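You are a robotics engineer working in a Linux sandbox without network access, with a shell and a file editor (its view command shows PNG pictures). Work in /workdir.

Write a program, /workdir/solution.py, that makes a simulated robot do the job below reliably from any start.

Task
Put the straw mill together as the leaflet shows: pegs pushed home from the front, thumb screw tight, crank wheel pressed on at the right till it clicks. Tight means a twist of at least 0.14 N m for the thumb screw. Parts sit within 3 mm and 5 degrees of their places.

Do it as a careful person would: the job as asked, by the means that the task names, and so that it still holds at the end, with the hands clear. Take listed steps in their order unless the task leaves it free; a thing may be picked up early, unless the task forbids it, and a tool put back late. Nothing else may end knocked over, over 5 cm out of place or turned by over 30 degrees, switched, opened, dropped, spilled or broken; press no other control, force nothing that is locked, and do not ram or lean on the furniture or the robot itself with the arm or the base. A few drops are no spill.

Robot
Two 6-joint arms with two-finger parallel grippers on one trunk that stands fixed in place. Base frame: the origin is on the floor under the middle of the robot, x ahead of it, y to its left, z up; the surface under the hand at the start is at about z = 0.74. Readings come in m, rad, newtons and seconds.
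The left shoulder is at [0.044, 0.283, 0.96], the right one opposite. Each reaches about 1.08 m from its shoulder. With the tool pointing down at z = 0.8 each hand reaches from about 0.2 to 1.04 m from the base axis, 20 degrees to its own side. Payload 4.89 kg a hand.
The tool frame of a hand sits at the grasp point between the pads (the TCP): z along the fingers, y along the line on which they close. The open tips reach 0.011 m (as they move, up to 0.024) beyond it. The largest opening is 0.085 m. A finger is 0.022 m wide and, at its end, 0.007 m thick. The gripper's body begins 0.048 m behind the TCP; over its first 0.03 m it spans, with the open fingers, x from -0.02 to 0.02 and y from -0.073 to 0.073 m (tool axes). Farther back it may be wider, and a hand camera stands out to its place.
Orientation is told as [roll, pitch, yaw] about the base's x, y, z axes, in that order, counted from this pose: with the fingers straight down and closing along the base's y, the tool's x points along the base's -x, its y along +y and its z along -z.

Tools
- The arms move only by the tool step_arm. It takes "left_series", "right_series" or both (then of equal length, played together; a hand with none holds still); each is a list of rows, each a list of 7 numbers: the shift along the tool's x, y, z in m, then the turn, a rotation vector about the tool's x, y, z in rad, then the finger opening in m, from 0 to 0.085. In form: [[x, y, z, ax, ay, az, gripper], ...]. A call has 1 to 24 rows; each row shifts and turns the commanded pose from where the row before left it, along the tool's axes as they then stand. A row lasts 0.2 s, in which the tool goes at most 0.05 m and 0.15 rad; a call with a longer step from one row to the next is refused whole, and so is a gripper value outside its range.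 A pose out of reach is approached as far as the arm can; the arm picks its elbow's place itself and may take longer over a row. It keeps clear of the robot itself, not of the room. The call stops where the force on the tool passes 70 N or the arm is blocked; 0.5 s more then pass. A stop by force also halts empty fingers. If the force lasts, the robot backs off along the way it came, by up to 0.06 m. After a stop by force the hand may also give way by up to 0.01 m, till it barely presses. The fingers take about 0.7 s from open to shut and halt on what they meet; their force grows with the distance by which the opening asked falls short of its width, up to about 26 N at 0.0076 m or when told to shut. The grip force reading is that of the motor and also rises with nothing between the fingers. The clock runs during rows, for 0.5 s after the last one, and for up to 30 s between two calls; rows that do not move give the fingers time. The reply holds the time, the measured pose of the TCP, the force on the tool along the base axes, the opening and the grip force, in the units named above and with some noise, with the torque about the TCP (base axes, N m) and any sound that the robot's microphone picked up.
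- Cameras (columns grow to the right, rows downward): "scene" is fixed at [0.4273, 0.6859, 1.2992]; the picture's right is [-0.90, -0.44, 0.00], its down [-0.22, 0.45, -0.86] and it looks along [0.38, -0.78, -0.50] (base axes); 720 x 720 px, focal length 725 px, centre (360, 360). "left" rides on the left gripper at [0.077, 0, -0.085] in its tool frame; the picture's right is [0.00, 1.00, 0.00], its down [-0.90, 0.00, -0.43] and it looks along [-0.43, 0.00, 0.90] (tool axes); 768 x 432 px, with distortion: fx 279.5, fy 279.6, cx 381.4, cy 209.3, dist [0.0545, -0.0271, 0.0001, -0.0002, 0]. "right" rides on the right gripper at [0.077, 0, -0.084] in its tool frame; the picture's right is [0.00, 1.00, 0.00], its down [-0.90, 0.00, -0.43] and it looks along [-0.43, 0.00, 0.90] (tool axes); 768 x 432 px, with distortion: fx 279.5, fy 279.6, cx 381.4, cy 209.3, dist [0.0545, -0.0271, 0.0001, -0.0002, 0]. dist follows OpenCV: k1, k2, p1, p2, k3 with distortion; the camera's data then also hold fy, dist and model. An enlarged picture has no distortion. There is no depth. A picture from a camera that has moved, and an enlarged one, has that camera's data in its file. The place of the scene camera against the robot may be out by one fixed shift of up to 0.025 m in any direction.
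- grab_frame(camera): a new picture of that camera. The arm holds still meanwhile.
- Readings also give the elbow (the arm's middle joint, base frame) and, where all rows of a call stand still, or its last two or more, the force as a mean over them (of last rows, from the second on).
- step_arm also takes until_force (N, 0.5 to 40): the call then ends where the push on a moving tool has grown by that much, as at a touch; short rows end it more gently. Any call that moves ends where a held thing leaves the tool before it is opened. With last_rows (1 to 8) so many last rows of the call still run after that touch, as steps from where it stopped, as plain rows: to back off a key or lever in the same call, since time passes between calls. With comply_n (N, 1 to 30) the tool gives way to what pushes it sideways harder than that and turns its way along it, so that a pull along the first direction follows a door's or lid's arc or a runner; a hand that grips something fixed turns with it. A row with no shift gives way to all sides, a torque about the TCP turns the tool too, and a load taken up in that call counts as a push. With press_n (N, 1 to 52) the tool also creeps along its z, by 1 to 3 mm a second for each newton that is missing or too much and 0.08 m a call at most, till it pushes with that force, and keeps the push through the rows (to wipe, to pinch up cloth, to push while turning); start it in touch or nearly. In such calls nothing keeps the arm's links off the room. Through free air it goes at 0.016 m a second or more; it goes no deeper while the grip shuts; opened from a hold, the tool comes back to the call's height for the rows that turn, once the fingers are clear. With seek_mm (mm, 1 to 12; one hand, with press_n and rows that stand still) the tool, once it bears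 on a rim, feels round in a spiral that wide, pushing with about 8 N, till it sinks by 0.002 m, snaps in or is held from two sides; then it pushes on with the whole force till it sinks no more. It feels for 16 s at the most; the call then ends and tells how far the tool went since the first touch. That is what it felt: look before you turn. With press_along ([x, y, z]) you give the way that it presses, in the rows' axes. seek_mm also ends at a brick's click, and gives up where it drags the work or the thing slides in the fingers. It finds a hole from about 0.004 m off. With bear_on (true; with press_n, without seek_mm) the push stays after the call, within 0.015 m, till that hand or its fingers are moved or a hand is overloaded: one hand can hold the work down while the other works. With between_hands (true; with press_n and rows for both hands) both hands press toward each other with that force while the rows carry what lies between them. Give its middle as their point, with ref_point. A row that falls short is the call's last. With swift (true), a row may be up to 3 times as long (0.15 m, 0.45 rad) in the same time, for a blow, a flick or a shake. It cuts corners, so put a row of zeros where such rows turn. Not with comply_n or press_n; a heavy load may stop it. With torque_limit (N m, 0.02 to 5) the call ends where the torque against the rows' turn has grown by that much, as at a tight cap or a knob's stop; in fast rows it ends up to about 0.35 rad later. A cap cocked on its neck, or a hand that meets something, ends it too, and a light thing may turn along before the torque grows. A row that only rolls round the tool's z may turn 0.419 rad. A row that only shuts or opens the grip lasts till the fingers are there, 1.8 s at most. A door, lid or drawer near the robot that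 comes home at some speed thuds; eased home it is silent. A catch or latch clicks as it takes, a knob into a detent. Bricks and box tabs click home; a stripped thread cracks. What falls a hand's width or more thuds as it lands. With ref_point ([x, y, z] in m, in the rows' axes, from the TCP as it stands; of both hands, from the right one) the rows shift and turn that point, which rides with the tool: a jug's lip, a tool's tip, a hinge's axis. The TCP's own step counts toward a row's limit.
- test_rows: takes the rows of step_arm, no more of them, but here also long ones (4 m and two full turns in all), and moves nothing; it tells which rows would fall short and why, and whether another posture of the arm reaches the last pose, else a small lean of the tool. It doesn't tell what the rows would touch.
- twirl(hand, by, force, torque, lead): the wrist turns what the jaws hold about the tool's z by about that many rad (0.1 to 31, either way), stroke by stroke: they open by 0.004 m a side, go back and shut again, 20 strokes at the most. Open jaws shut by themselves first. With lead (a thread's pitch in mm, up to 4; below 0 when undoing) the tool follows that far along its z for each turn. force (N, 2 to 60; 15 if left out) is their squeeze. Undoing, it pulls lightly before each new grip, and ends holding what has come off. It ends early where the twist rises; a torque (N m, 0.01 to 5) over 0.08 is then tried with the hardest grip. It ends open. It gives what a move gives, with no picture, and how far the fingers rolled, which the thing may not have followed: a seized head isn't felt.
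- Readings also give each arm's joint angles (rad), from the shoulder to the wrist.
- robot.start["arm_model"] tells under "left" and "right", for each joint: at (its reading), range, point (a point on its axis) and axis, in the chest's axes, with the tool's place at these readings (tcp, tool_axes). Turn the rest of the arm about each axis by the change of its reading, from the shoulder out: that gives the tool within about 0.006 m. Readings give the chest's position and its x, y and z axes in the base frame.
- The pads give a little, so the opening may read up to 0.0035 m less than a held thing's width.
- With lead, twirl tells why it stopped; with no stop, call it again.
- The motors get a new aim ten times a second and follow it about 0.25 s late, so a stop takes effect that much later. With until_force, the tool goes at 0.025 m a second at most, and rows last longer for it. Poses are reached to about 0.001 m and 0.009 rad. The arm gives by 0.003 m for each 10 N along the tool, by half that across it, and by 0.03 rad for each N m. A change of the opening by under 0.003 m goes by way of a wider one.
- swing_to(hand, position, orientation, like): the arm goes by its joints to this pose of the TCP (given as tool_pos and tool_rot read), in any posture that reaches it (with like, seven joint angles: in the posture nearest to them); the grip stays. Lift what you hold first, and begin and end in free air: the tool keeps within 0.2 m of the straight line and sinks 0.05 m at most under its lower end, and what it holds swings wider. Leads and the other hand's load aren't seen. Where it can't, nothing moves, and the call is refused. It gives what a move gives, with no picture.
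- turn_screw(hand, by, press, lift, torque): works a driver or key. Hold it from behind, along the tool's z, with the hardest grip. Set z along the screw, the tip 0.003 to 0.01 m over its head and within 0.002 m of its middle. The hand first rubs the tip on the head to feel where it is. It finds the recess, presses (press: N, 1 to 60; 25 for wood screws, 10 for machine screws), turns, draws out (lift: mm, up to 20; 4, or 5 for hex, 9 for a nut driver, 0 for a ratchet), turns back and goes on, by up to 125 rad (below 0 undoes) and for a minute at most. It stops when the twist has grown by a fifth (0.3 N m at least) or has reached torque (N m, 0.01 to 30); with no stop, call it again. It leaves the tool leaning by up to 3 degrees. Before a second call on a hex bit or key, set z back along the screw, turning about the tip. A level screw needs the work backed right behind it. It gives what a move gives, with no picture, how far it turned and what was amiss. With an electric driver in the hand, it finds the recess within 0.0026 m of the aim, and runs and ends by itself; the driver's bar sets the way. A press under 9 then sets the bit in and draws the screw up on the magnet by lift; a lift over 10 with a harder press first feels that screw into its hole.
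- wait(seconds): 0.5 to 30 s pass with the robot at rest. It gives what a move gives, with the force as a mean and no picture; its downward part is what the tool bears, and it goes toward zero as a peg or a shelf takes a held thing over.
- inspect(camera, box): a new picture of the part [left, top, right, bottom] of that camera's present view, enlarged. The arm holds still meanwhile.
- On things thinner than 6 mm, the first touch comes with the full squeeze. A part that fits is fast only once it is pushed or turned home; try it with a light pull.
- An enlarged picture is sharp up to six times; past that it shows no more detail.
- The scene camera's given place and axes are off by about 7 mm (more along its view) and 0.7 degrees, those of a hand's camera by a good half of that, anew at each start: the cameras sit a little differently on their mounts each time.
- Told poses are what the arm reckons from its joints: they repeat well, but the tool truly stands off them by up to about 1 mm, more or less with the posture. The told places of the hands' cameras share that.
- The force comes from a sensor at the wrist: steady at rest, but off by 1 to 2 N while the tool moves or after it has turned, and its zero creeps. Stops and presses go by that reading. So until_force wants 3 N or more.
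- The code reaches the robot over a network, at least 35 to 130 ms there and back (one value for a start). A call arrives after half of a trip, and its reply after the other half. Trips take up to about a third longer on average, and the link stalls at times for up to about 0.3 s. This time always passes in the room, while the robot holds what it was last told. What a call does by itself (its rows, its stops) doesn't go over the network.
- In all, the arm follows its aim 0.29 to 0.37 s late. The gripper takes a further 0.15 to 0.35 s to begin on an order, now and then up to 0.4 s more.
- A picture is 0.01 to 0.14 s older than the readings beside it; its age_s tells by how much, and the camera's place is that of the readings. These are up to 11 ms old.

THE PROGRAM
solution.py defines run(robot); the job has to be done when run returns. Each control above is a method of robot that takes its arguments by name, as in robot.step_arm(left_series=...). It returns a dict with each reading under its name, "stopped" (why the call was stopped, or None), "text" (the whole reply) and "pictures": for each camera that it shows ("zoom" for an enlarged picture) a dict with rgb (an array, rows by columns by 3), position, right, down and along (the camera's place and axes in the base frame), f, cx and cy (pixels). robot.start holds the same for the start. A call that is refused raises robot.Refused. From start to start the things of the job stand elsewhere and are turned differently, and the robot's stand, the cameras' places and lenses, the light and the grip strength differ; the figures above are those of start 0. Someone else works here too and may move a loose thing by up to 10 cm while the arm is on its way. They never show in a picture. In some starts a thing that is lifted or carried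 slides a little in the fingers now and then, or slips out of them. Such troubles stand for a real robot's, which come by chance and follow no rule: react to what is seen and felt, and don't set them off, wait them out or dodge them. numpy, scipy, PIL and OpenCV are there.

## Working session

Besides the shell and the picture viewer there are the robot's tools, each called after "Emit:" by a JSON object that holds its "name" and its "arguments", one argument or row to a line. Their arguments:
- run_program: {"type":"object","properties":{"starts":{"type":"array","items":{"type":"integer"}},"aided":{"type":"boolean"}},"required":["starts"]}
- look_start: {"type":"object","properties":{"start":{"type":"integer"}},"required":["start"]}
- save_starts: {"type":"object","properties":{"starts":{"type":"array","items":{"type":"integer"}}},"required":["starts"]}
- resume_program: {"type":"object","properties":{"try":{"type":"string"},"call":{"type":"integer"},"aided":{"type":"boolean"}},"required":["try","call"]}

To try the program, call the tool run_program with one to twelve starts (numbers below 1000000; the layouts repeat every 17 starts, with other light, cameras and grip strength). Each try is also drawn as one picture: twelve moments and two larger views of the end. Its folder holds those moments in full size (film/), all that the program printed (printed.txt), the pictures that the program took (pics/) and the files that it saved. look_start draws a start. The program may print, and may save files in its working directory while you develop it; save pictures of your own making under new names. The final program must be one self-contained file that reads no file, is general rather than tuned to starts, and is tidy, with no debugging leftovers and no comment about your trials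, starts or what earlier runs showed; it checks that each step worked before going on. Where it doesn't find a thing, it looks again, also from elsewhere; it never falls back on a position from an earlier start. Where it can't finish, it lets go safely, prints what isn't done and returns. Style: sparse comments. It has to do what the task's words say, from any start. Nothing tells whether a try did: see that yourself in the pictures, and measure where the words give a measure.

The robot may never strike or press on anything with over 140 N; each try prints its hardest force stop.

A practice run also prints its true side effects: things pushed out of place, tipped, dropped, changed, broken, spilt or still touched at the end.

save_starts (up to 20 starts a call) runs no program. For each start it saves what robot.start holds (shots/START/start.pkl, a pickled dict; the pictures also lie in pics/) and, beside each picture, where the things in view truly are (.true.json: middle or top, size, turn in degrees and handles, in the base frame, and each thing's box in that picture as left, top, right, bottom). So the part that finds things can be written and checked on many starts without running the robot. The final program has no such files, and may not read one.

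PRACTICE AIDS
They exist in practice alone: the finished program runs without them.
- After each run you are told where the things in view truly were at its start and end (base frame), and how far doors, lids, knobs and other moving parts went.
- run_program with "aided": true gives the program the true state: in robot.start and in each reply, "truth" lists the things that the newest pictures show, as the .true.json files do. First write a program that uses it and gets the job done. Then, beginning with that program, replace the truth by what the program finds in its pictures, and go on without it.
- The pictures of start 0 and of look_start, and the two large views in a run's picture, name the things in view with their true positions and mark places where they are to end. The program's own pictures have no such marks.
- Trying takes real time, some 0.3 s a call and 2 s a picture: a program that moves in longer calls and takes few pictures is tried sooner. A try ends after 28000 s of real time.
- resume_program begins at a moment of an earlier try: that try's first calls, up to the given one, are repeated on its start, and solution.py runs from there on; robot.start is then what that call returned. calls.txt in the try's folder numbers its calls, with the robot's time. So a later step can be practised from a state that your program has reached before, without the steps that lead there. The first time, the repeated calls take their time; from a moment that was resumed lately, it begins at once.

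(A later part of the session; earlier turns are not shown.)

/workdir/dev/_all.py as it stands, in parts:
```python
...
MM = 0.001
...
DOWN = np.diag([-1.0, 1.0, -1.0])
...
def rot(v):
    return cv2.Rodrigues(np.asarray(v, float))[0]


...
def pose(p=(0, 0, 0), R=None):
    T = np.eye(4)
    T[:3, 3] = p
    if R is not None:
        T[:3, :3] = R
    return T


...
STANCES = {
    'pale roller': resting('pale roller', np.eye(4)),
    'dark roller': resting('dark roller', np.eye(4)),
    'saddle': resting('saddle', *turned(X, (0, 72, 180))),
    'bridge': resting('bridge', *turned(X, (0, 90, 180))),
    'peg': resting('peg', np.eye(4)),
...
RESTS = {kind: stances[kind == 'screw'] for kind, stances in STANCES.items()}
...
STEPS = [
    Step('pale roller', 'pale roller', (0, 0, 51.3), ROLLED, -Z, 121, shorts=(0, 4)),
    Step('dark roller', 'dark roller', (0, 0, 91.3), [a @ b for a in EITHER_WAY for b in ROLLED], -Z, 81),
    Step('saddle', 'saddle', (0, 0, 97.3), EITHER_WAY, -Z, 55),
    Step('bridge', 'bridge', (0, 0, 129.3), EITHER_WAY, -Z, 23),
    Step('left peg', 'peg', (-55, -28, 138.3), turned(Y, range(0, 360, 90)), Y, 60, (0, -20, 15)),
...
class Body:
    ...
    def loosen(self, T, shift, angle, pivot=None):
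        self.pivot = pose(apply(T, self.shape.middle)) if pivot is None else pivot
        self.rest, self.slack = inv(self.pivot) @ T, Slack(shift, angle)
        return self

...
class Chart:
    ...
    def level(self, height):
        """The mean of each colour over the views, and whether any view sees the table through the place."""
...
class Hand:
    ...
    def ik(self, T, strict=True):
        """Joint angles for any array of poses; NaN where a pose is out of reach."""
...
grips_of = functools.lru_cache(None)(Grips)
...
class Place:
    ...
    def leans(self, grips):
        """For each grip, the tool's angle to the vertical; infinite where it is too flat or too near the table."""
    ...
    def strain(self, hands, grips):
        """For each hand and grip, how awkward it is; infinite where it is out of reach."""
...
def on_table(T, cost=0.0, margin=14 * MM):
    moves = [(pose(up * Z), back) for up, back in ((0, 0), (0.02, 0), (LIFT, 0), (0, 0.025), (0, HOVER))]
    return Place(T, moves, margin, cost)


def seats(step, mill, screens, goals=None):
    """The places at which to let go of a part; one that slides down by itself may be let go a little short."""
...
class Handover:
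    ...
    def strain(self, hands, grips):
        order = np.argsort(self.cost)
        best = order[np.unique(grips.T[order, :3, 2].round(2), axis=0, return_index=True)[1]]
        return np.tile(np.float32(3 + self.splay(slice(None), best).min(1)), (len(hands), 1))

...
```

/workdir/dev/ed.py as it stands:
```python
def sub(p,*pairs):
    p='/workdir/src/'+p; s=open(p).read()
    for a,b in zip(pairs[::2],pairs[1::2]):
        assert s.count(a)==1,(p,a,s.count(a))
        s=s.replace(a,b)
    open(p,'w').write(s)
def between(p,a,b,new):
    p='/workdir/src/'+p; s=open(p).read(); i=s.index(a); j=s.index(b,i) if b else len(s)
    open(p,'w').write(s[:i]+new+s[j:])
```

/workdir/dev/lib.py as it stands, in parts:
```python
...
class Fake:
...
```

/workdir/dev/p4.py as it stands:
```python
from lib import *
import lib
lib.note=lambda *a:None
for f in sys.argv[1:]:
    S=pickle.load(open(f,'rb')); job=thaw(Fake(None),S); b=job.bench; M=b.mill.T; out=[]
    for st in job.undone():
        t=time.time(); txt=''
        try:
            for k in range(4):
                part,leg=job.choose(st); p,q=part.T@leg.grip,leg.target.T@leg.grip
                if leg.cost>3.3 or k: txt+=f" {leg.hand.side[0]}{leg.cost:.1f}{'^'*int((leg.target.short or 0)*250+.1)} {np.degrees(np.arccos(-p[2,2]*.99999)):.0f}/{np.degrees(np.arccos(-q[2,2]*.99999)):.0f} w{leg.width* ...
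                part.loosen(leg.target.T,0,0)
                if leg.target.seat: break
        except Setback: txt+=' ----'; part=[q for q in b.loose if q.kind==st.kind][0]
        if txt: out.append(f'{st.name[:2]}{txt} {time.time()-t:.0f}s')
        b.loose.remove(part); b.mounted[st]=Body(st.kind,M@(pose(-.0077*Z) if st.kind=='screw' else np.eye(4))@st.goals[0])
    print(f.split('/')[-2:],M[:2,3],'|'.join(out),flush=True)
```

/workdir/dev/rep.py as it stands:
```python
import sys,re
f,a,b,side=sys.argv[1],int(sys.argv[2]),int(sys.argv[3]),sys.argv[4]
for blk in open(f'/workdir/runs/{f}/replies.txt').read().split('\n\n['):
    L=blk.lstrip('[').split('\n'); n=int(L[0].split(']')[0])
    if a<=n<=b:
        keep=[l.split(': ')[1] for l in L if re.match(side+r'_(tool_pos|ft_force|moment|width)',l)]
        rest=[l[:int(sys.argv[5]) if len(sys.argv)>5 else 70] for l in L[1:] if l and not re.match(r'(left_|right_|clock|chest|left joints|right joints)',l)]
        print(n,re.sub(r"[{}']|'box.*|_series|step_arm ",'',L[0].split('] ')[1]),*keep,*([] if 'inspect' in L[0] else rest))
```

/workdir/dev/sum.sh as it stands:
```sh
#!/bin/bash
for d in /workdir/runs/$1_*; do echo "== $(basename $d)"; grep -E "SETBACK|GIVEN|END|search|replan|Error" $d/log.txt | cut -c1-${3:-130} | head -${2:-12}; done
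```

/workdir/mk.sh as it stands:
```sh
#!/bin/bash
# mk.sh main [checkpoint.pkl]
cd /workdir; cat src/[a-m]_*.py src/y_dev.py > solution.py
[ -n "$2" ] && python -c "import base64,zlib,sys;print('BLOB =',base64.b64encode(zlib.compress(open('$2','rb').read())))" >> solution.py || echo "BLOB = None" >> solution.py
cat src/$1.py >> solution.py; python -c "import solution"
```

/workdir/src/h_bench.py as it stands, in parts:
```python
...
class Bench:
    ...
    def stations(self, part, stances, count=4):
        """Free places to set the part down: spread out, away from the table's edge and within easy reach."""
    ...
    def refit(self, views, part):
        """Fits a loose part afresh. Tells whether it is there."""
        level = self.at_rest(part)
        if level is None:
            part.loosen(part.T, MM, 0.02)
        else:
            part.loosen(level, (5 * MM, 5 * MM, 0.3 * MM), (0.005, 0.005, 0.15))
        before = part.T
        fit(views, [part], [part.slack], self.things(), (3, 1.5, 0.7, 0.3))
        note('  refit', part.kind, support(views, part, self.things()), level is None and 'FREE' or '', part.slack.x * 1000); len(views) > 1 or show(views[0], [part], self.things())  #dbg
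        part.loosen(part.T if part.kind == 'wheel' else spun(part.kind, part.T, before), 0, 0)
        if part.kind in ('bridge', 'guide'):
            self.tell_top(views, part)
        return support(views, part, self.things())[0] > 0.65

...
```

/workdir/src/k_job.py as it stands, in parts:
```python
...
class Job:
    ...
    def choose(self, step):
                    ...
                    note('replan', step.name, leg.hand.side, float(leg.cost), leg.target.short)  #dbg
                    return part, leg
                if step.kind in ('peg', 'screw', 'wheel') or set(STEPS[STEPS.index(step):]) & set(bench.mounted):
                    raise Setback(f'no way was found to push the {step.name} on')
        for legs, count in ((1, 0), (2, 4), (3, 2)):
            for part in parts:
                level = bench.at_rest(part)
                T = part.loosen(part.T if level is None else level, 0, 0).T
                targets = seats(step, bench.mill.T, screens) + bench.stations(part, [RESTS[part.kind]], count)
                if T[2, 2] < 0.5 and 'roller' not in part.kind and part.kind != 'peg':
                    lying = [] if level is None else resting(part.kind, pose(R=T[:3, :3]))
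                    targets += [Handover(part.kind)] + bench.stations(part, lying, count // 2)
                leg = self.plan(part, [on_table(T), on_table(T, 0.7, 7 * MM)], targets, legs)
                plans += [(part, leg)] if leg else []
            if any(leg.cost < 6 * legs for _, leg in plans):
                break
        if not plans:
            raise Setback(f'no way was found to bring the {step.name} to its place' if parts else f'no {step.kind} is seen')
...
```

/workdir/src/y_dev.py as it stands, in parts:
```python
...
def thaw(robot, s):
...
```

View /workdir/views/a.png

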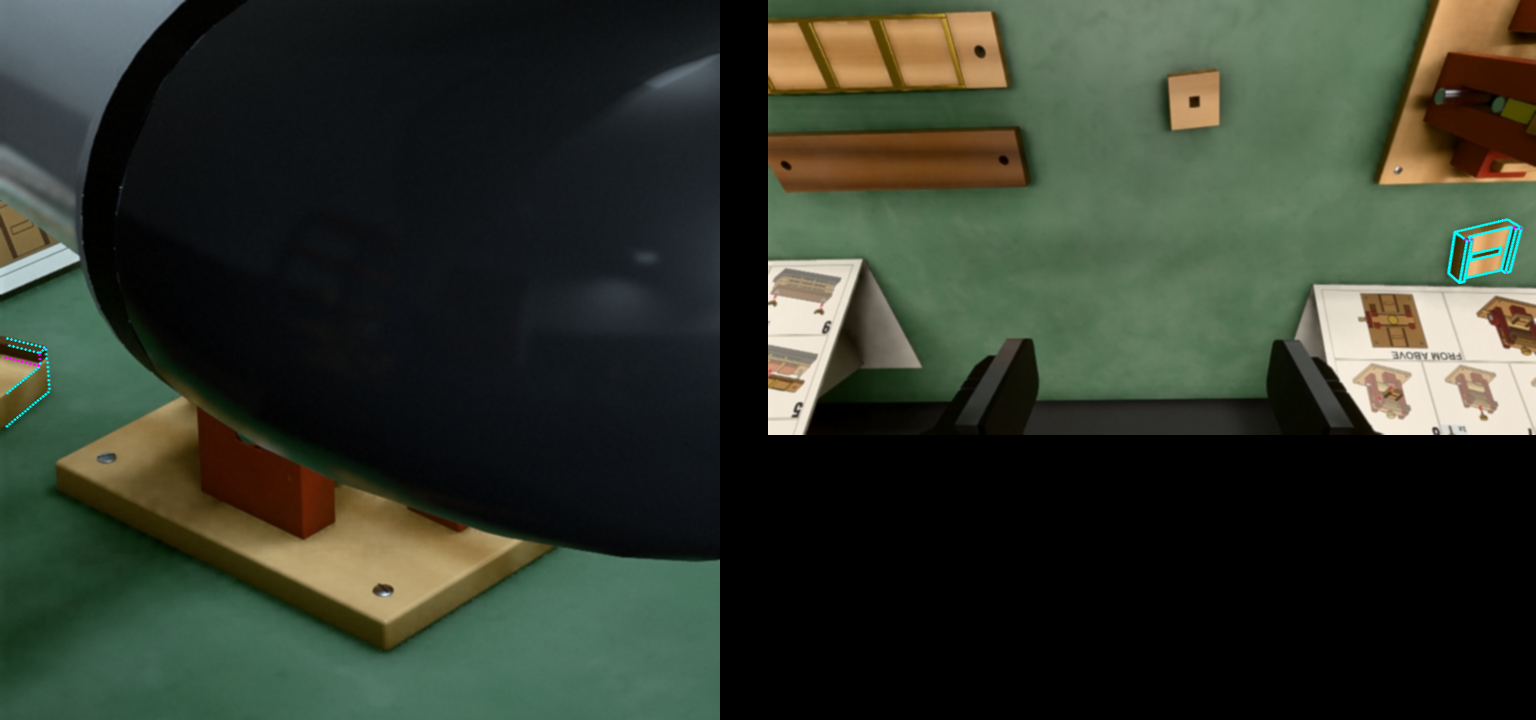

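```bash
cd /workdir && ./mk.sh probe5
```

```text
(no output)
```

Emit:
{"name": "run_program", "arguments": {
  "starts": [108,109,110,111,112,113,114,115]
}}

```text
start 108: the program ran to its end; ended at 994 s after 442 calls; force stops 0; side effects: none; picture: runs/024_start108/film.png
truly, at the start (base frame, m): long pale roller middle [0.836, 0.151, 0.765], turned 79.0 degrees; short dark roller middle [0.916, 0.137, 0.765], turned 69.0 degrees; brass saddle middle [0.727, -0.028, 0.753], turned 105.0 degrees; beech bridge middle [1.06, -0.437, 0.749], turned -122.0 degrees; locking peg middle [0.726, -0.215, 0.749], turned 79.0 degrees; straw guide middle [1.05, 0.108, 0.75], turned -74.0 degrees; locking peg middle [0.749, -0.341, 0.749], turned -106.0 degrees; straw guide middle [0.71, 0.176, 0.75], turned 25.0 degrees; thumb screw middle [0.894, -0.409, 0.766], turned -176.0 degrees; crank wheel middle [0.769, -0.435, 0.76], turned -20.0 degrees; screw block middle [0.894, -0.409, 0.752], turned -86.0 degrees
truly, at the end (base frame, m): long pale roller middle [0.89, -0.138, 0.792], turned -180.0 degrees; short dark roller middle [0.891, -0.129, 0.832], turned 0.0 degrees; brass saddle middle [0.89, -0.13, 0.85], turned -90.0 degrees; beech bridge middle [0.89, -0.13, 0.878], turned -90.0 degrees; locking peg middle [0.88, -0.186, 0.878], turned -90.0 degrees; straw guide middle [0.834, -0.13, 0.804], turned -90.0 degrees; locking peg middle [0.88, -0.076, 0.878], turned -90.0 degrees; straw guide middle [0.946, -0.13, 0.804], turned -90.0 degrees; thumb screw middle [0.89, -0.13, 0.886], turned 101.0 degrees; crank wheel middle [0.89, -0.218, 0.792], turned 0.0 degrees

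start 109: the program ran to its end; ended at 995 s after 420 calls; force stops 0; side effects: none; picture: runs/024_start109/film.png
truly, at the start (base frame, m): long pale roller middle [0.845, 0.181, 0.765], turned 115.0 degrees; short dark roller middle [0.918, 0.216, 0.765], turned 105.0 degrees; brass saddle middle [0.688, 0.106, 0.753], turned -144.0 degrees; beech bridge middle [0.655, -0.258, 0.749], turned -72.0 degrees; locking peg middle [0.846, -0.238, 0.749], turned -67.0 degrees; straw guide middle [0.814, 0.316, 0.75], turned 106.0 degrees; locking peg middle [0.859, -0.299, 0.749], turned -81.0 degrees; straw guide middle [0.965, 0.057, 0.75], turned 13.0 degrees; thumb screw middle [0.853, -0.375, 0.762], turned 138.0 degrees; crank wheel middle [0.756, -0.367, 0.76], turned -94.0 degrees
truly, at the end (base frame, m): long pale roller middle [0.84, -0.088, 0.792], turned 0.0 degrees; short dark roller middle [0.841, -0.079, 0.832], turned 0.0 degrees; brass saddle middle [0.84, -0.079, 0.85], turned 90.0 degrees; beech bridge middle [0.84, -0.08, 0.878], turned 90.0 degrees; locking peg middle [0.83, -0.025, 0.878], turned -90.0 degrees; straw guide middle [0.896, -0.08, 0.804], turned -90.0 degrees; locking peg middle [0.83, -0.135, 0.878], turned -90.0 degrees; straw guide middle [0.784, -0.08, 0.804], turned 90.0 degrees; thumb screw middle [0.84, -0.08, 0.886], turned 39.0 degrees; crank wheel middle [0.84, -0.168, 0.792], turned 3.0 degrees

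start 110: the program ran to its end; ended at 1471 s after 618 calls; force stops 0; side effects: none; picture: runs/024_start110/film.png
truly, at the start (base frame, m): long pale roller middle [0.78, 0.192, 0.765], turned 64.0 degrees; short dark roller middle [0.853, 0.158, 0.765], turned 55.0 degrees; brass saddle middle [0.739, 0.008, 0.753], turned 103.0 degrees; beech bridge middle [0.957, -0.228, 0.749], turned 102.0 degrees; locking peg middle [0.715, -0.104, 0.749], turned 72.0 degrees; straw guide middle [0.76, 0.337, 0.75], turned -140.0 degrees; locking peg middle [0.839, -0.172, 0.749], turned -105.0 degrees; straw guide middle [0.954, 0.27, 0.75], turned 98.0 degrees; thumb screw middle [0.9, -0.382, 0.762], turned -136.0 degrees; crank wheel middle [0.808, -0.351, 0.76], turned -66.0 degrees
truly, at the end (base frame, m): long pale roller middle [0.89, -0.038, 0.792], turned 0.0 degrees; short dark roller middle [0.891, -0.029, 0.832], turned 0.0 degrees; brass saddle middle [0.89, -0.03, 0.85], turned -90.0 degrees; beech bridge middle [0.89, -0.031, 0.878], turned 90.0 degrees; locking peg middle [0.88, -0.085, 0.878], turned -90.0 degrees; straw guide middle [0.946, -0.03, 0.804], turned 90.0 degrees; locking peg middle [0.88, 0.025, 0.878], turned -90.0 degrees; straw guide middle [0.834, -0.03, 0.804], turned 90.0 degrees; thumb screw middle [0.89, -0.031, 0.886], turned 170.0 degrees; crank wheel middle [0.89, -0.118, 0.792], turned 0.0 degrees
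saddle: the saddle slipped out of the fingers
back guide: the guide slipped out of the fingers
crank wheel: the wheel slipped out of the fingers

start 111: the program ran to its end; ended at 1031 s after 438 calls; force stops 0; side effects: none; picture: runs/024_start111/film.png
truly, at the start (base frame, m): long pale roller middle [0.526, 0.131, 0.765], turned -171.0 degrees; short dark roller middle [0.511, 0.21, 0.765], turned 180.0 degrees; brass saddle middle [0.667, 0.291, 0.753], turned -179.0 degrees; beech bridge middle [0.927, 0.274, 0.749], turned -19.0 degrees; locking peg middle [0.857, 0.173, 0.749], turned -16.0 degrees; straw guide middle [0.615, 0.018, 0.75], turned -146.0 degrees; locking peg middle [0.789, 0.017, 0.749], turned 176.0 degrees; straw guide middle [0.492, 0.035, 0.75], turned 107.0 degrees; thumb screw middle [0.966, 0.19, 0.762], turned -88.0 degrees; crank wheel middle [0.924, 0.019, 0.76], turned 36.0 degrees; roller rest middle [0.514, 0.17, 0.745], turned 4.0 degrees
truly, at the end (base frame, m): long pale roller middle [0.74, 0.189, 0.792], turned 90.0 degrees; short dark roller middle [0.731, 0.189, 0.832], turned 90.0 degrees; brass saddle middle [0.731, 0.19, 0.85], turned 180.0 degrees; beech bridge middle [0.73, 0.19, 0.878], turned 0.0 degrees; locking peg middle [0.785, 0.179, 0.878], turned 0.0 degrees; straw guide middle [0.73, 0.246, 0.804], turned -180.0 degrees; locking peg middle [0.675, 0.18, 0.878], turned -1.0 degrees; straw guide middle [0.73, 0.134, 0.804], turned 180.0 degrees; thumb screw middle [0.73, 0.19, 0.886], turned -101.0 degrees; crank wheel middle [0.924, 0.019, 0.76], turned 36.0 degrees; roller rest middle [0.514, 0.17, 0.745], turned 4.0 degrees; straw mill leaflet middle [0.858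, 0.498, 0.873], turned -6.0 degrees
crank wheel: no way was found to bring the crank wheel to its place
crank wheel: no way was found to bring the crank wheel to its place
crank wheel: no way was found to bring the crank wheel to its place
crank wheel: no way was found to bring the crank wheel to its place
crank wheel: no way was found to bring the crank wheel to its place
crank wheel: no way was found to bring the crank wheel to its place
crank wheel: no way was found to bring the crank wheel to its place
crank wheel: no way was found to bring the crank wheel to its place
crank wheel: no way was found to bring the crank wheel to its place
the crank wheel could not be put in

start 112: the program ran to its end; ended at 888 s after 393 calls; force stops 0; side effects: none; picture: runs/024_start112/film.png
truly, at the start (base frame, m): long pale roller middle [0.765, 0.111, 0.765], turned 122.0 degrees; short dark roller middle [0.832, 0.156, 0.765], turned 112.0 degrees; brass saddle middle [0.672, -0.04, 0.753], turned -34.0 degrees; beech bridge middle [0.957, -0.281, 0.749], turned -106.0 degrees; locking peg middle [0.666, -0.131, 0.749], turned 62.0 degrees; straw guide middle [0.808, 0.271, 0.75], turned -92.0 degrees; locking peg middle [0.859, -0.24, 0.749], turned -96.0 degrees; straw guide middle [0.65, 0.183, 0.75], turned 63.0 degrees; thumb screw middle [0.885, -0.4, 0.762], turned -46.0 degrees; crank wheel middle [0.679, -0.338, 0.76], turned -121.0 degrees; roller rest middle [0.796, 0.138, 0.745], turned -63.0 degrees
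truly, at the end (base frame, m): long pale roller middle [0.84, -0.088, 0.792], turned 0.0 degrees; short dark roller middle [0.84, -0.079, 0.832], turned -1.0 degrees; brass saddle middle [0.84, -0.079, 0.85], turned 90.0 degrees; beech bridge middle [0.84, -0.08, 0.878], turned -90.0 degrees; locking peg middle [0.83, -0.024, 0.878], turned -90.0 degrees; straw guide middle [0.784, -0.08, 0.804], turned -90.0 degrees; locking peg middle [0.83, -0.134, 0.878], turned -90.0 degrees; straw guide middle [0.896, -0.08, 0.804], turned -90.0 degrees; thumb screw middle [0.84, -0.08, 0.886], turned -143.0 degrees; crank wheel middle [0.84, -0.168, 0.792], turned 1.0 degrees

start 113: the program ran to its end; ended at 1136 s after 511 calls; force stops 0; side effects: none; picture: runs/024_start113/film.png
truly, at the start (base frame, m): long pale roller middle [0.814, 0.238, 0.765], turned 97.0 degrees; short dark roller middle [0.893, 0.249, 0.765], turned 87.0 degrees; brass saddle middle [0.913, 0.076, 0.753], turned 167.0 degrees; beech bridge middle [0.934, -0.394, 0.749], turned -154.0 degrees; locking peg middle [0.891, -0.15, 0.749], turned -95.0 degrees; straw guide middle [0.706, 0.066, 0.75], turned -114.0 degrees; locking peg middle [0.746, -0.2, 0.749], turned -93.0 degrees; straw guide middle [0.871, 0.379, 0.75], turned -11.0 degrees; thumb screw middle [0.899, -0.265, 0.766], turned -179.0 degrees; crank wheel middle [0.763, -0.292, 0.76], turned -99.0 degrees
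truly, at the end (base frame, m): long pale roller middle [0.89, -0.038, 0.792], turned 0.0 degrees; short dark roller middle [0.89, -0.029, 0.832], turned 0.0 degrees; brass saddle middle [0.89, -0.03, 0.85], turned 90.0 degrees; beech bridge middle [0.89, -0.03, 0.878], turned -90.0 degrees; locking peg middle [0.88, -0.086, 0.878], turned -90.0 degrees; straw guide middle [0.946, -0.031, 0.804], turned 89.0 degrees; locking peg middle [0.88, 0.024, 0.878], turned -90.0 degrees; straw guide middle [0.834, -0.03, 0.804], turned 90.0 degrees; thumb screw middle [0.89, -0.03, 0.886], turned -88.0 degrees; crank wheel middle [0.89, -0.118, 0.792], turned 1.0 degrees

start 114: the program ran to its end; ended at 1126 s after 519 calls; force stops 0; side effects: none; picture: runs/024_start114/film.png
truly, at the start (base frame, m): long pale roller middle [0.744, 0.239, 0.765], turned 81.0 degrees; short dark roller middle [0.824, 0.228, 0.765], turned 71.0 degrees; brass saddle middle [0.686, 0.114, 0.753], turned -11.0 degrees; beech bridge middle [0.951, -0.26, 0.749], turned 109.0 degrees; locking peg middle [0.682, -0.083, 0.749], turned 142.0 degrees; straw guide middle [0.647, 0.211, 0.75], turned -95.0 degrees; locking peg middle [0.789, -0.184, 0.749], turned -63.0 degrees; straw guide middle [1.004, 0.305, 0.75], turned 152.0 degrees; thumb screw middle [0.704, -0.271, 0.762], turned -122.0 degrees; crank wheel middle [0.712, -0.377, 0.76], turned -119.0 degrees; roller rest middle [0.785, 0.238, 0.745], turned -105.0 degrees; screw block middle [0.82, -0.35, 0.752], turned -90.0 degrees
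truly, at the end (base frame, m): long pale roller middle [0.84, -0.038, 0.792], turned -180.0 degrees; short dark roller middle [0.84, -0.029, 0.832], turned 0.0 degrees; brass saddle middle [0.84, -0.03, 0.85], turned 90.0 degrees; beech bridge middle [0.84, -0.03, 0.878], turned -90.0 degrees; locking peg middle [0.83, 0.024, 0.878], turned -90.0 degrees; straw guide middle [0.896, -0.03, 0.804], turned -90.0 degrees; locking peg middle [0.83, -0.085, 0.878], turned -90.0 degrees; straw guide middle [0.784, -0.031, 0.804], turned 90.0 degrees; thumb screw middle [0.84, -0.03, 0.886], turned -82.0 degrees; crank wheel middle [0.84, -0.118, 0.792], turned 2.0 degrees
pale roller: the pale roller has shifted too far in the fingers
thumb screw: the fingers did not close on the screw as they should

start 115: the program ran to its end; ended at 1064 s after 471 calls; force stops 0; side effects: none; picture: runs/024_start115/film.png
truly, at the start (base frame, m): long pale roller middle [0.908, 0.109, 0.765], turned 90.0 degrees; short dark roller middle [0.989, 0.111, 0.765], turned 81.0 degrees; brass saddle middle [0.784, 0.144, 0.753], turned 42.0 degrees; beech bridge middle [0.91, -0.451, 0.749], turned -179.0 degrees; locking peg middle [0.72, -0.212, 0.749], turned -129.0 degrees; straw guide middle [0.684, 0.26, 0.75], turned -61.0 degrees; locking peg middle [0.926, -0.197, 0.749], turned -77.0 degrees; straw guide middle [0.803, 0.294, 0.75], turned -70.0 degrees; thumb screw middle [0.796, -0.348, 0.762], turned 1.0 degrees; crank wheel middle [0.696, -0.316, 0.76], turned -25.0 degrees; screw block middle [0.807, -0.375, 0.752], turned -72.0 degrees
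truly, at the end (base frame, m): long pale roller middle [0.84, -0.088, 0.792], turned 0.0 degrees; short dark roller middle [0.841, -0.08, 0.832], turned 180.0 degrees; brass saddle middle [0.84, -0.08, 0.85], turned 90.0 degrees; beech bridge middle [0.84, -0.08, 0.878], turned 90.0 degrees; locking peg middle [0.83, -0.025, 0.878], turned 90.0 degrees; straw guide middle [0.896, -0.08, 0.804], turned -90.0 degrees; locking peg middle [0.83, -0.135, 0.878], turned -90.0 degrees; straw guide middle [0.784, -0.081, 0.804], turned -90.0 degrees; thumb screw middle [0.84, -0.08, 0.886], turned -82.0 degrees; crank wheel middle [0.84, -0.168, 0.792], turned 16.0 degrees
left peg: the peg slipped out of the fingers
front guide: the guide is not seen in the fingers
```

```bash
cd /workdir; dev/sum.sh 024 12; grep "plan crank" runs/*_start{9,26}/log.txt | cut -c1-200; ls runs/024_start111/ck* | tail -12; ls dev/cks; cd dev; python p4.py cks/9.pkl
```

```text
== 024_start108
[394] replan left peg right 0.58 0.00
[409] replan right peg right 0.58 0.00
[442] END [] 107.49
== 024_start109
[179] replan right peg right 0.58 0.00
[386] replan right peg right 0.58 0.00
[420] END [] 115.70
== 024_start110
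[101] SETBACK the saddle slipped out of the fingers
[137] search 0 []
[404] SETBACK the guide slipped out of the fingers
[440] search 0 []
[494] SETBACK the wheel slipped out of the fingers
[530] search 0 []
[570] replan left peg right 0.83 0.00
[585] replan right peg right 0.58 0.00
[618] END [] 250.50
== 024_start111
[294] SETBACK no way was found to bring the crank wheel to its place
[311] search 0 []
[311] SETBACK no way was found to bring the crank wheel to its place
[329] search 0 []
[329] SETBACK no way was found to bring the crank wheel to its place
[347] search 0 []
[347] SETBACK no way was found to bring the crank wheel to its place
[365] search 0 []
[365] SETBACK no way was found to bring the crank wheel to its place
[383] search 0 []
[383] SETBACK no way was found to bring the crank wheel to its place
[401] search 0 []
== 024_start112
[345] replan left peg right 0.58 0.00
[360] replan right peg right 0.58 0.00
[393] END [] 98.25
== 024_start113
[463] replan left peg right 0.83 0.00
[478] replan right peg right 0.58 0.00
[511] END [] 115.38
== 024_start114
[57] SETBACK the pale roller has shifted too far in the fingers
[81] search 0 []
[224] SETBACK the fingers did not close on the screw as they should
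[260] search 0 []
[471] replan left peg right 0.58 0.00
[486] replan right peg right 0.58 0.00
[519] END [] 149.15
== 024_start115
[142] SETBACK the peg slipped out of the fingers
[178] search 0 []
[351] SETBACK the guide is not seen in the fingers
[375] search 0 []
[437] replan right peg right 0.58 0.00
[471] END [] 148.36
runs/020_start26/log.txt:[326] plan crank wheel right 7.40 [330.2  28.  768. ] None [-5.8  0.  25.2] 56.00 0.00
runs/020_start26/log.txt:[340] plan crank wheel left 1.72 seat 0.00 [-8.8  0.  14.3] 56.00 0.00
runs/020_start26/log.txt:[344] plan crank wheel left 1.72 seat 0.00 [-8.8  0.  14.3] 56.00 0.00
runs/024_start111/ck175.pkl
runs/024_start111/ck250.pkl
runs/024_start111/ck272.pkl
runs/024_start111/ck294.pkl
runs/024_start111/ck311.pkl
runs/024_start111/ck329.pkl
runs/024_start111/ck347.pkl
runs/024_start111/ck365.pkl
runs/024_start111/ck383.pkl
runs/024_start111/ck401.pkl
runs/024_start111/ck419.pkl
runs/024_start111/ck437.pkl
1.pkl
11.pkl
16.pkl
2.pkl
4.pkl
6.pkl
8.pkl
9.pkl
['cks', '9.pkl'] [0.73 0.19] cr ---- 10s
```

View /workdir/runs/024_start111/film.png

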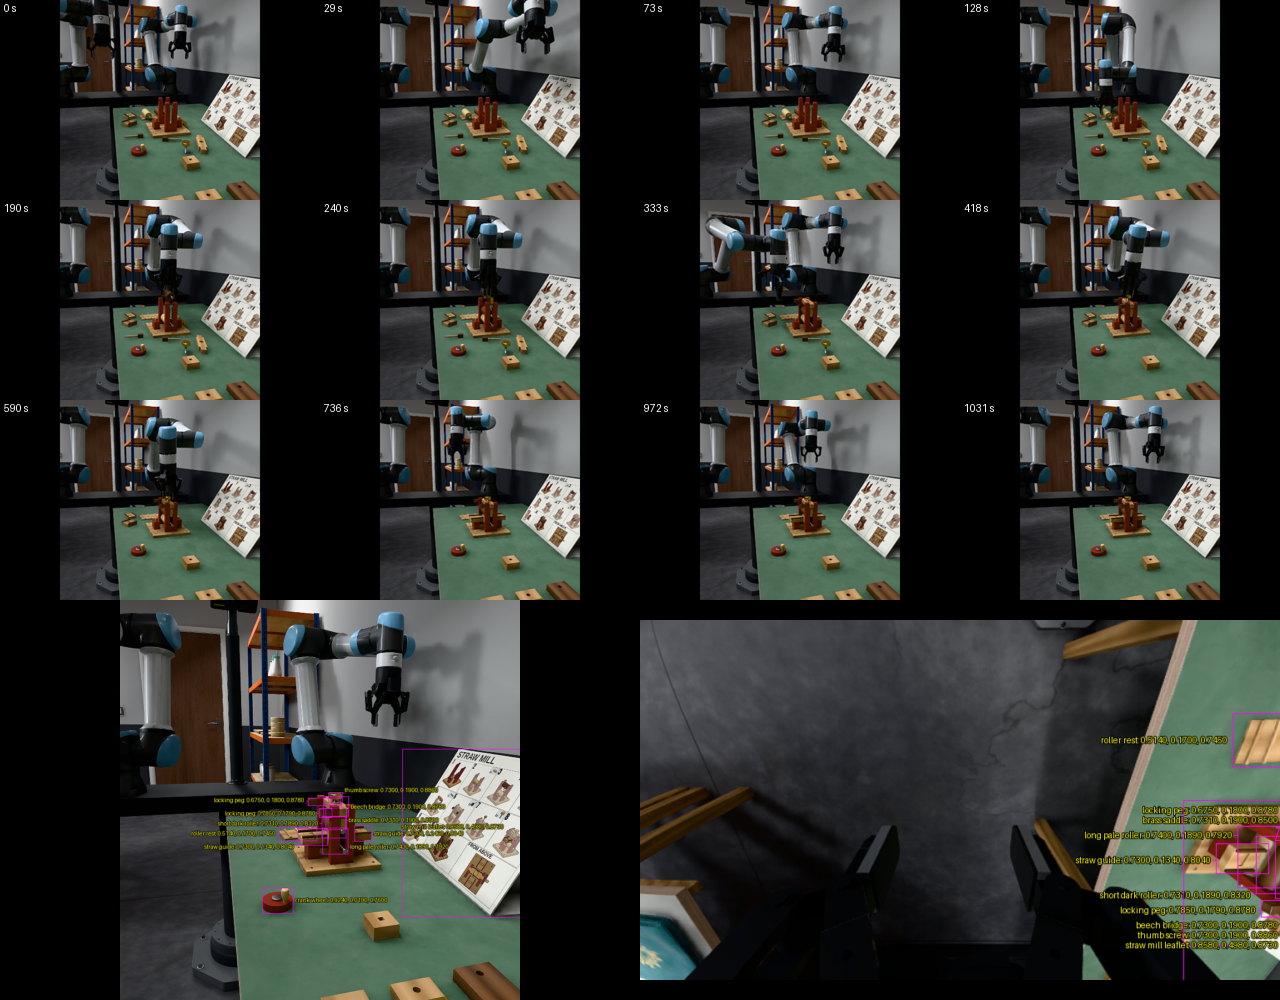

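```bash
cd /workdir/dev && cp ../runs/024_start111/ck294.pkl cks/9w.pkl && grep -A22 "326. plan crank" ../runs/020_start26/log.txt | cut -c1-170; cat > q3.py <<'E'
from lib import *
job=thaw(Fake(None),pickle.load(open('cks/9w.pkl','rb'))); b=job.bench; st=STEPS[-1]; g=grips_of('wheel'); x=b.loose[0]
S=seats(st,b.mill.T,[b.mill]); P=on_table(x.T)
ang=np.degrees(np.arccos(-g.T[:,2,2]*.999999)).round()
ps=P.strain(job.rig.hands,g); pl=P.leans(g)
ss=np.min([s.strain(job.rig.hands,g) for s in S[:1]],0); sl=S[0].leans(g)
for a in np.unique(ang):
    k=(ang==a)&(g.skew==0)
    if k.any(): print(a,k.sum(),'table lean ok',np.isfinite(pl[k]).sum(),'min hold',g.cost[k&np.isfinite(pl)].min(initial=99).round(1),'pick',ps[:,k].min(1),'seat lean ok',np.isfinite(sl[k]).sum(),'seat',ss[:,k].min(1))
for h in job.rig.hands:
  print(h.side,h.shoulder,h.limits.T,h.upper,h.fore,h.wrist,h.length)
  for a in (20,30,40,50,60):
    T=pose((.81,.19,.8),rot(Y*np.radians(a))@DOWN); print(a,h.ik(T,False),h.ik(T)[0])
E
python q3.py
```

```text
[326] plan crank wheel right 7.40 [330.2  28.  768. ] None [-5.8  0.  25.2] 56.00 0.00
[329]   refit wheel (0.98 231) [ 1.1  0.4  1.   1.5 -2.7 27. ]
[332]   closed 56.10 29.10 [-0.2 -0.2  0.6] [-0.5 -0.1  0.1]
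[337]   down [0.3 1.  0.9] [ 0.4 -0.5 -0.1]
[340]   refit wheel (0.80 231) [ 0.4 -6.8  0.3  0.1 -1.3  4.5]
[340] plan crank wheel left 1.72 seat 0.00 [-8.8  0.  14.3] 56.00 0.00
[344]   refit wheel (0.77 163) [0.4 4.5 0.2 2.3 0.9 7.1]
[344] plan crank wheel left 1.72 seat 0.00 [-8.8  0.  14.3] 56.00 0.00
[347]   refit wheel (0.78 163) [ 0.1 -0.3  0.2  2.   0.8 -3.2]
[350]   closed 54.10 26.10 [0.2 0.5 0.5] [-0.3  0.3 -0.2]
[352]   sight wheel (0.88 132) [ 0.2 -0.3 -0.6] [-2.7  1.1  6.3]
[356]   slid? 0.74 0.74
[356]   sight wheel (0.90 131) (0.60 162) [-0.3 -0.2  0.2] [-0.7  1.4  1.2] mill (0.98 67) (0.97 291) [ 0.4 -0.3  0.5]
[359]   slid? 0.66 0.66
[359]   sight wheel (0.71 53) (0.64 159) [-0.2 -0.1  0.2] [-0.9  4.5  1.8] mill (0.96 17) (0.97 229) [ 0.4 -0.4 -0.3]
[360]   aim [-1.3  0.7 -0.2]
[361]   entered 3.74 [ 0.2 -0.1 -0.1]
[362]   in [ 0.4 -0.  -0.8] [ 1.4 -0.1 -0.5] True snap
[366]   examine wheel 0.97 224 [67.9  0.3 51.6] [12.7 -0.5  0.2]
[385]   examine pale roller 0.96 422 [-1.4  0.5 51.9] [ 3.5 -0.1 -0.3]
[385]   examine dark roller 0.97 547 [-1.  -0.5 91.7] [-0.  -0.1  0.1]
[385]   examine saddle 0.97 114 [-0.8 -0.  97.7] [-0.4 -0.   0.2]
[385]   examine bridge 0.94 1586 [  0.5   0.1 129.3] [ 0.7 -0.  -0.6]
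0.0 216 table lean ok 216 min hold 0.5 pick [inf inf] seat lean ok 0 seat [inf inf]
10.0 432 table lean ok 288 min hold 1.2 pick [ inf 0.74] seat lean ok 0 seat [inf inf]
20.0 480 table lean ok 336 min hold 0.9 pick [0.12 0.12] seat lean ok 50 seat [inf inf]
30.0 432 table lean ok 144 min hold 1.3 pick [0.27 0.27] seat lean ok 126 seat [inf inf]
40.0 432 table lean ok 48 min hold 1.9 pick [0.49 0.49] seat lean ok 126 seat [inf inf]
50.0 480 table lean ok 48 min hold 3.3 pick [0.76 0.76] seat lean ok 144 seat [inf inf]
60.0 528 table lean ok 0 min hold 99.0 pick [inf inf] seat lean ok 190 seat [inf inf]
70.0 576 table lean ok 0 min hold 99.0 pick [inf inf] seat lean ok 216 seat [ inf 0.19]
80.0 576 table lean ok 0 min hold 99.0 pick [inf inf] seat lean ok 216 seat [3.2  0.03]
90.0 600 table lean ok 0 min hold 99.0 pick [inf inf] seat lean ok 225 seat [0.73 0.  ]
100.0 624 table lean ok 0 min hold 99.0 pick [inf inf] seat lean ok 234 seat [0.3  0.03]
110.0 672 table lean ok 0 min hold 99.0 pick [inf inf] seat lean ok 252 seat [0.19 0.12]
120.0 672 table lean ok 0 min hold 99.0 pick [inf inf] seat lean ok 244 seat [0.28 0.27]
130.0 672 table lean ok 0 min hold 99.0 pick [inf inf] seat lean ok 216 seat [0.49 0.49]
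140.0 720 table lean ok 0 min hold 99.0 pick [inf inf] seat lean ok 210 seat [0.76 0.76]
150.0 720 table lean ok 0 min hold 99.0 pick [inf inf] seat lean ok 210 seat [1.1 1.1]
160.0 720 table lean ok 0 min hold 99.0 pick [inf inf] seat lean ok 75 seat [1.61 1.66]
170.0 720 table lean ok 0 min hold 99.0 pick [inf inf] seat lean ok 0 seat [inf inf]
180.0 360 table lean ok 0 min hold 99.0 pick [inf inf] seat lean ok 0 seat [inf inf]
right [ 0.06 -0.42  0.96] [[-2.89 -1.58  0.14 -1.07  0.45 -2.97]
 [ 2.89  1.87  2.78  4.68  2.69  2.97]] 0.4250083401138085 0.39203213048288066 0.10005327000000003 0.24205895000000002
20 [0.5   nan  nan  nan 1.41 0.48] nan
30 [0.48  nan  nan  nan 1.34 0.43] nan
40 [0.47  nan  nan  nan 1.28 0.37] nan
50 [0.46  nan  nan  nan 1.23 0.31] nan
60 [0.45  nan  nan  nan 1.19 0.24] nan
left [0.06 0.42 0.96] [[-2.89 -1.58  0.14 -1.07  0.45 -2.97]
 [ 2.89  1.87  2.78  4.68  2.69  2.97]] 0.4250021785560345 0.3920575271635336 0.0999549 0.24206982
20 [0.11 1.1  0.71 1.46 1.53 0.11] 0.11373543808899955
30 [0.11 1.33 0.26 1.06 1.52 0.09] 0.1088659611486689
40 [0.1   nan  nan  nan 1.5  0.08] nan
50 [0.1   nan  nan  nan 1.49 0.07] nan
60 [0.1   nan  nan  nan 1.49 0.05] nan
```

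```bash
cd /workdir/dev && python - <<'E'
from ed import *
sub('k_job.py',"""                targets = seats(step, bench.mill.T, screens) + bench.stations(part, [RESTS[part.kind]], count)
""","""                stops = STANCES['wheel'][:2] if part.kind == 'wheel' else [RESTS[part.kind]]
                targets = seats(step, bench.mill.T, screens) + bench.stations(part, stops, count)
""")
sub('h_bench.py',"""            part.loosen(level, (5 * MM, 5 * MM, 0.3 * MM), (0.005, 0.005, 0.15))
""","""            roll = 0.1 if part.kind == 'wheel' and level[2, 2] < 0.5 else 0.005
            part.loosen(level, (5 * MM, 5 * MM, 0.3 * MM), (roll, roll, 0.15))
""")
E
python p4.py cks/9.pkl cks/9w.pkl; grep -B12 -A14 "SETBACK" ../runs/024_start114/log.txt | head -40 | cut -c1-190; grep -B8 -A14 "SETBACK the guide" ../runs/024_start115/log.txt | cut -c1-190
```

```text
['cks', '9.pkl'] [0.73 0.19] cr r7.4 30/60 w56 l1.7 20/20 w56 19s
['cks', '9w.pkl'] [0.73 0.19] cr r7.3 30/60 w56 l1.7 20/20 w56 21s
[45] found peg 1.39 [ 787.8 -184.   749.3] True 0.95
[45] found guide 1.38 [645.6 210.9 750.4] True 0.65
[45] found guide 1.38 [1004.1  306.7  749.6] True 0.91
[45] found saddle 1.36 [684.6 114.  752.1] True 0.46
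[45] found screw 1.33 [ 702.5 -272.3  762.9] True 0.85
[45] found dark roller 1.18 [822.5 228.2 764.6] True 0.39
[45] found pale roller 1.12 [742.8 239.7 764.9] True 0.81
[45] plan pale roller left 1.83 seat 0.00 [-14.    0.   16.3] 40.00 0.00
[49]   refit pale roller (0.85 318)  [ 0.7 -0.7  0.4 -0.7  0.2 -2.8]
[52]   closed 40.10 35.90 [0.2 0.2 0.5] [0.5 0.2 0.6]
[54]   sight pale roller (0.89 241) [-0.3 -0.3 -0.1] [-0.   0.4 -5. ]
[57]   sight pale roller (0.94 243) (0.94 287) [ 0.3 -0.1 -0.2] [ 0.  36.6  1.3] mill (0.95 637) (0.96 441) [0.5 0.  0.5]
[57] SETBACK the pale roller has shifted too far in the fingers
[60]   down 0.66 [ 0.2  0.3 -1.3] stopped in row 12 (left hand): the force on the tool changed by as much as was asked; the commanded pose now lies on the row's line, as far along as the too
[63]   refit pale roller (0.91 314)  [-0.3  0.1  0.6  0.1  0.1 -1.7]
[81]   refit peg (0.99 826)  [ 0.3  0.1  0.7 -8.6  4.6  2.6]
[81]   refit wheel (0.94 639)  [ 1.3  0.2 -0.1 -1.4 -1.7 -4.5]
[81]   refit bridge (0.94 1651)  [-0.4  0.7 -0.  -1.8 -8.3  0.5]
[81]   top 556.40 505.21
[81]   refit peg (0.97 903)  [-0.1  0.4  1.   3.5 -8.7 -0.4]
[81]   refit guide (0.97 1023)  [ 0.5 -0.2  0.2 -5.8 -6.2 -3.2]
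[81]   top 377.94 168.79
[81]   refit guide (0.96 1766)  [-0.8 -0.5  0.1  8.4  4.5 -1.1]
[81]   top 631.95 299.09
[81]   refit saddle (0.97 940)  [ 0.2 -0.1 -0.   2.2 -1.1  1.4]
[81]   refit screw (0.94 510)  [  0.8   0.9   0.4   0.4 -11.4  22.9]
[81]   refit dark roller (0.85 1118)  [-0.1 -0.3  0.3  8.4 -2.2 -0.7]
--
[198]   refit peg (0.99 173)  [ 0.9  0.2 -0.  -0.4 -1.8 -2.1]
[201]   closed 18.10 35.70 [-0.6  0.1  0. ] [-0.1  0.1 -0. ]
[203]   sight peg (0.90 110) [-0.1  0.2  0.8] [-0.3  3.2  0.9]
[206]   sight peg (0.93 108) (0.97 102) [ 0.1 -0.2 -0.2] [ 0.3 21.9  5.1] mill (0.99 416) (0.97 532) [0.5 0.3 0.6]
[209]   sight peg (0.99 110) (0.92 102) [ 0.1  0.2 -0.5] [-0.3 -0.4  0.8] mill (0.98 444) (0.96 505) [0.4 0.2 0.8]
[210]   aim [-0.   1.6 -0.2]
[211]   entered 3.83 [ 1.   0.5 -0.2]
[212]   in [-0.4  0.2  0.1] [-1.2  0.5 -0.2] True 
[216]   examine peg 0.98 215 [ 55.6 -28.1 137.3] [ 1.1  0.6 -0.2]
[216] plan thumb screw right 0.63 seat 0.00 [ 0.8  1.3 55.3] 31.00 0.00
[219]   refit screw (0.93 183)  [-0.4 -0.1 -0.  -1.4  0.1 22.7]
[222]   closed 18.80 0.10 [ 0.  -0.5 -0.4] [ 0.2 -0.1 -0.6]
[339]   examine guide 0.95 837 [-0.  56.2 54.3] [-0.6 -0.2  0.2]
[339] plan front guide left 0.61 seat 0.00 [ 0.  12.8 24.2] 54.00 0.00
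[342]   refit guide (0.97 347)  [ 0.9 -0.2 -0.   0.3  1.   0.3]
[342]   top 107.98 8.88
[345]   closed 54.00 35.50 [ 0.5 -0.6  0.1] [0.5 0.1 0.6]
[347]   sight guide (0.84 333) [-0.1  0.9  0.3] [ 2.4  1.5 -0.5]
[351]   slid? 0.34 0.51
[351]   sight guide (0.35 331) (0.32 206) [-2.3 -0.2 -1.8] [-6.3 25.6  8.9] mill (0.86 223) (0.82 376) [0.8 0.2 0.6]
[351] SETBACK the guide is not seen in the fingers
[354]   down 13.41 [ 0.6 -1.2  1.1] stopped in row 5 (left hand): the force on the tool changed by as much as was asked; the commanded pose now lies on the row's line, as far along as the to
[357]   refit guide (0.98 347)  [ 0.2 -0.  -0.1 -0.3  0.8  1.5]
[357]   top 121.87 8.63
[375]   refit wheel (0.98 517)  [-0.  -0.  -0.6 -0.2 -9.5  2.1]
[375]   refit guide (0.99 1055)  [-0.6  0.3 -0.9  0.6 -4.3  1.4]
[375]   top 406.30 225.19
[375] search 0 []
[375] plan front guide right 0.61 seat 0.00 [ 0.  12.8 24.2] 54.00 0.00
[379]   refit guide (0.97 347)  [ 0.5 -0.8 -0.1 -0.   1.5 -1.8]
[379]   top 116.83 8.99
[382]   closed 54.00 34.50 [ 0.2 -0.4  0. ] [-0.  -0.5  0.8]
[384]   sight guide (0.85 333) [-0.1  0.1  0.5] [ 0.6 -3.4 -0.4]
[387]   sight guide (0.81 333) (0.96 223) [-0.4  0.2  0.1] [-0.  -0.5  2.7] mill (0.98 204) (0.92 379) [ 0.4 -0.3  0.4]
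[390]   sight guide (0.80 331) (0.97 222) [ 0.5 -0.2 -0.7] [ 1.1  4.3 -1.6] mill (0.96 251) (0.92 451) [ 0.4 -0.5  0.5]
```

```bash
cd /workdir/runs/024_start115 && cat > /workdir/dev/ov.py <<'E'
import cv2,sys,numpy as np
ims=[cv2.imread(f'/workdir/runs/{sys.argv[1]}/o{n}.jpg') for n in sys.argv[2:]]
ims=[cv2.resize(i,(int(i.shape[1]*340/i.shape[0]),340),interpolation=cv2.INTER_AREA) for i in ims]
ims=[cv2.copyMakeBorder(i,0,0,0,605-i.shape[1],0) for i in ims]
while len(ims)%2: ims.append(ims[0]*0)
cv2.imwrite('/workdir/views/a.png',np.vstack([np.hstack(ims[i:i+2]) for i in range(0,len(ims),2)]))
E
python /workdir/dev/ov.py 024_start115 347h 351h 351s; cd /workdir/dev; python rep.py 024_start115 346 354 left
```

```text
346 left: 5, until_force: 15 [0.7932, 0.2911, 0.804] [-0.3, 0.3, -0.9] [-0.03, -0.05, -0.03] 0.054
347 inspect camera: left, box: [230, 198, 521, 362]
348 left: 14 [0.7706, 0.1121, 0.9437] [-0.1, 1.2, -0.2] [-0.17, 0.01, -0.04] 0.054
349 left: 14 [0.7466, -0.0807, 0.8519] [-0.3, 0.9, 4.5] [-0.15, 0.03, -0.01] 0.054
350 inspect camera: left, box: [118, 128, 638, 421]
351 inspect camera: scene, box: [254, 333, 397, 475]
352 left: 14 [0.6667, 0.1401, 0.8037] [0.2, 0.1, 0.7] [-0.02, 0.08, 0.01] 0.054
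353 left: 4 [0.6678, 0.1392, 0.7801] [-0.4, 1.4, 5.8] [-0.25, -0.03, -0.02] 0.054
354 left: 12, until_force: 4 [0.6679, 0.139, 0.7773] [0.6, -1.2, 1.1] [0.1, -0.07, 0.04] 0.054 stopped in row 5 (left hand): the force on the tool changed by as much
```

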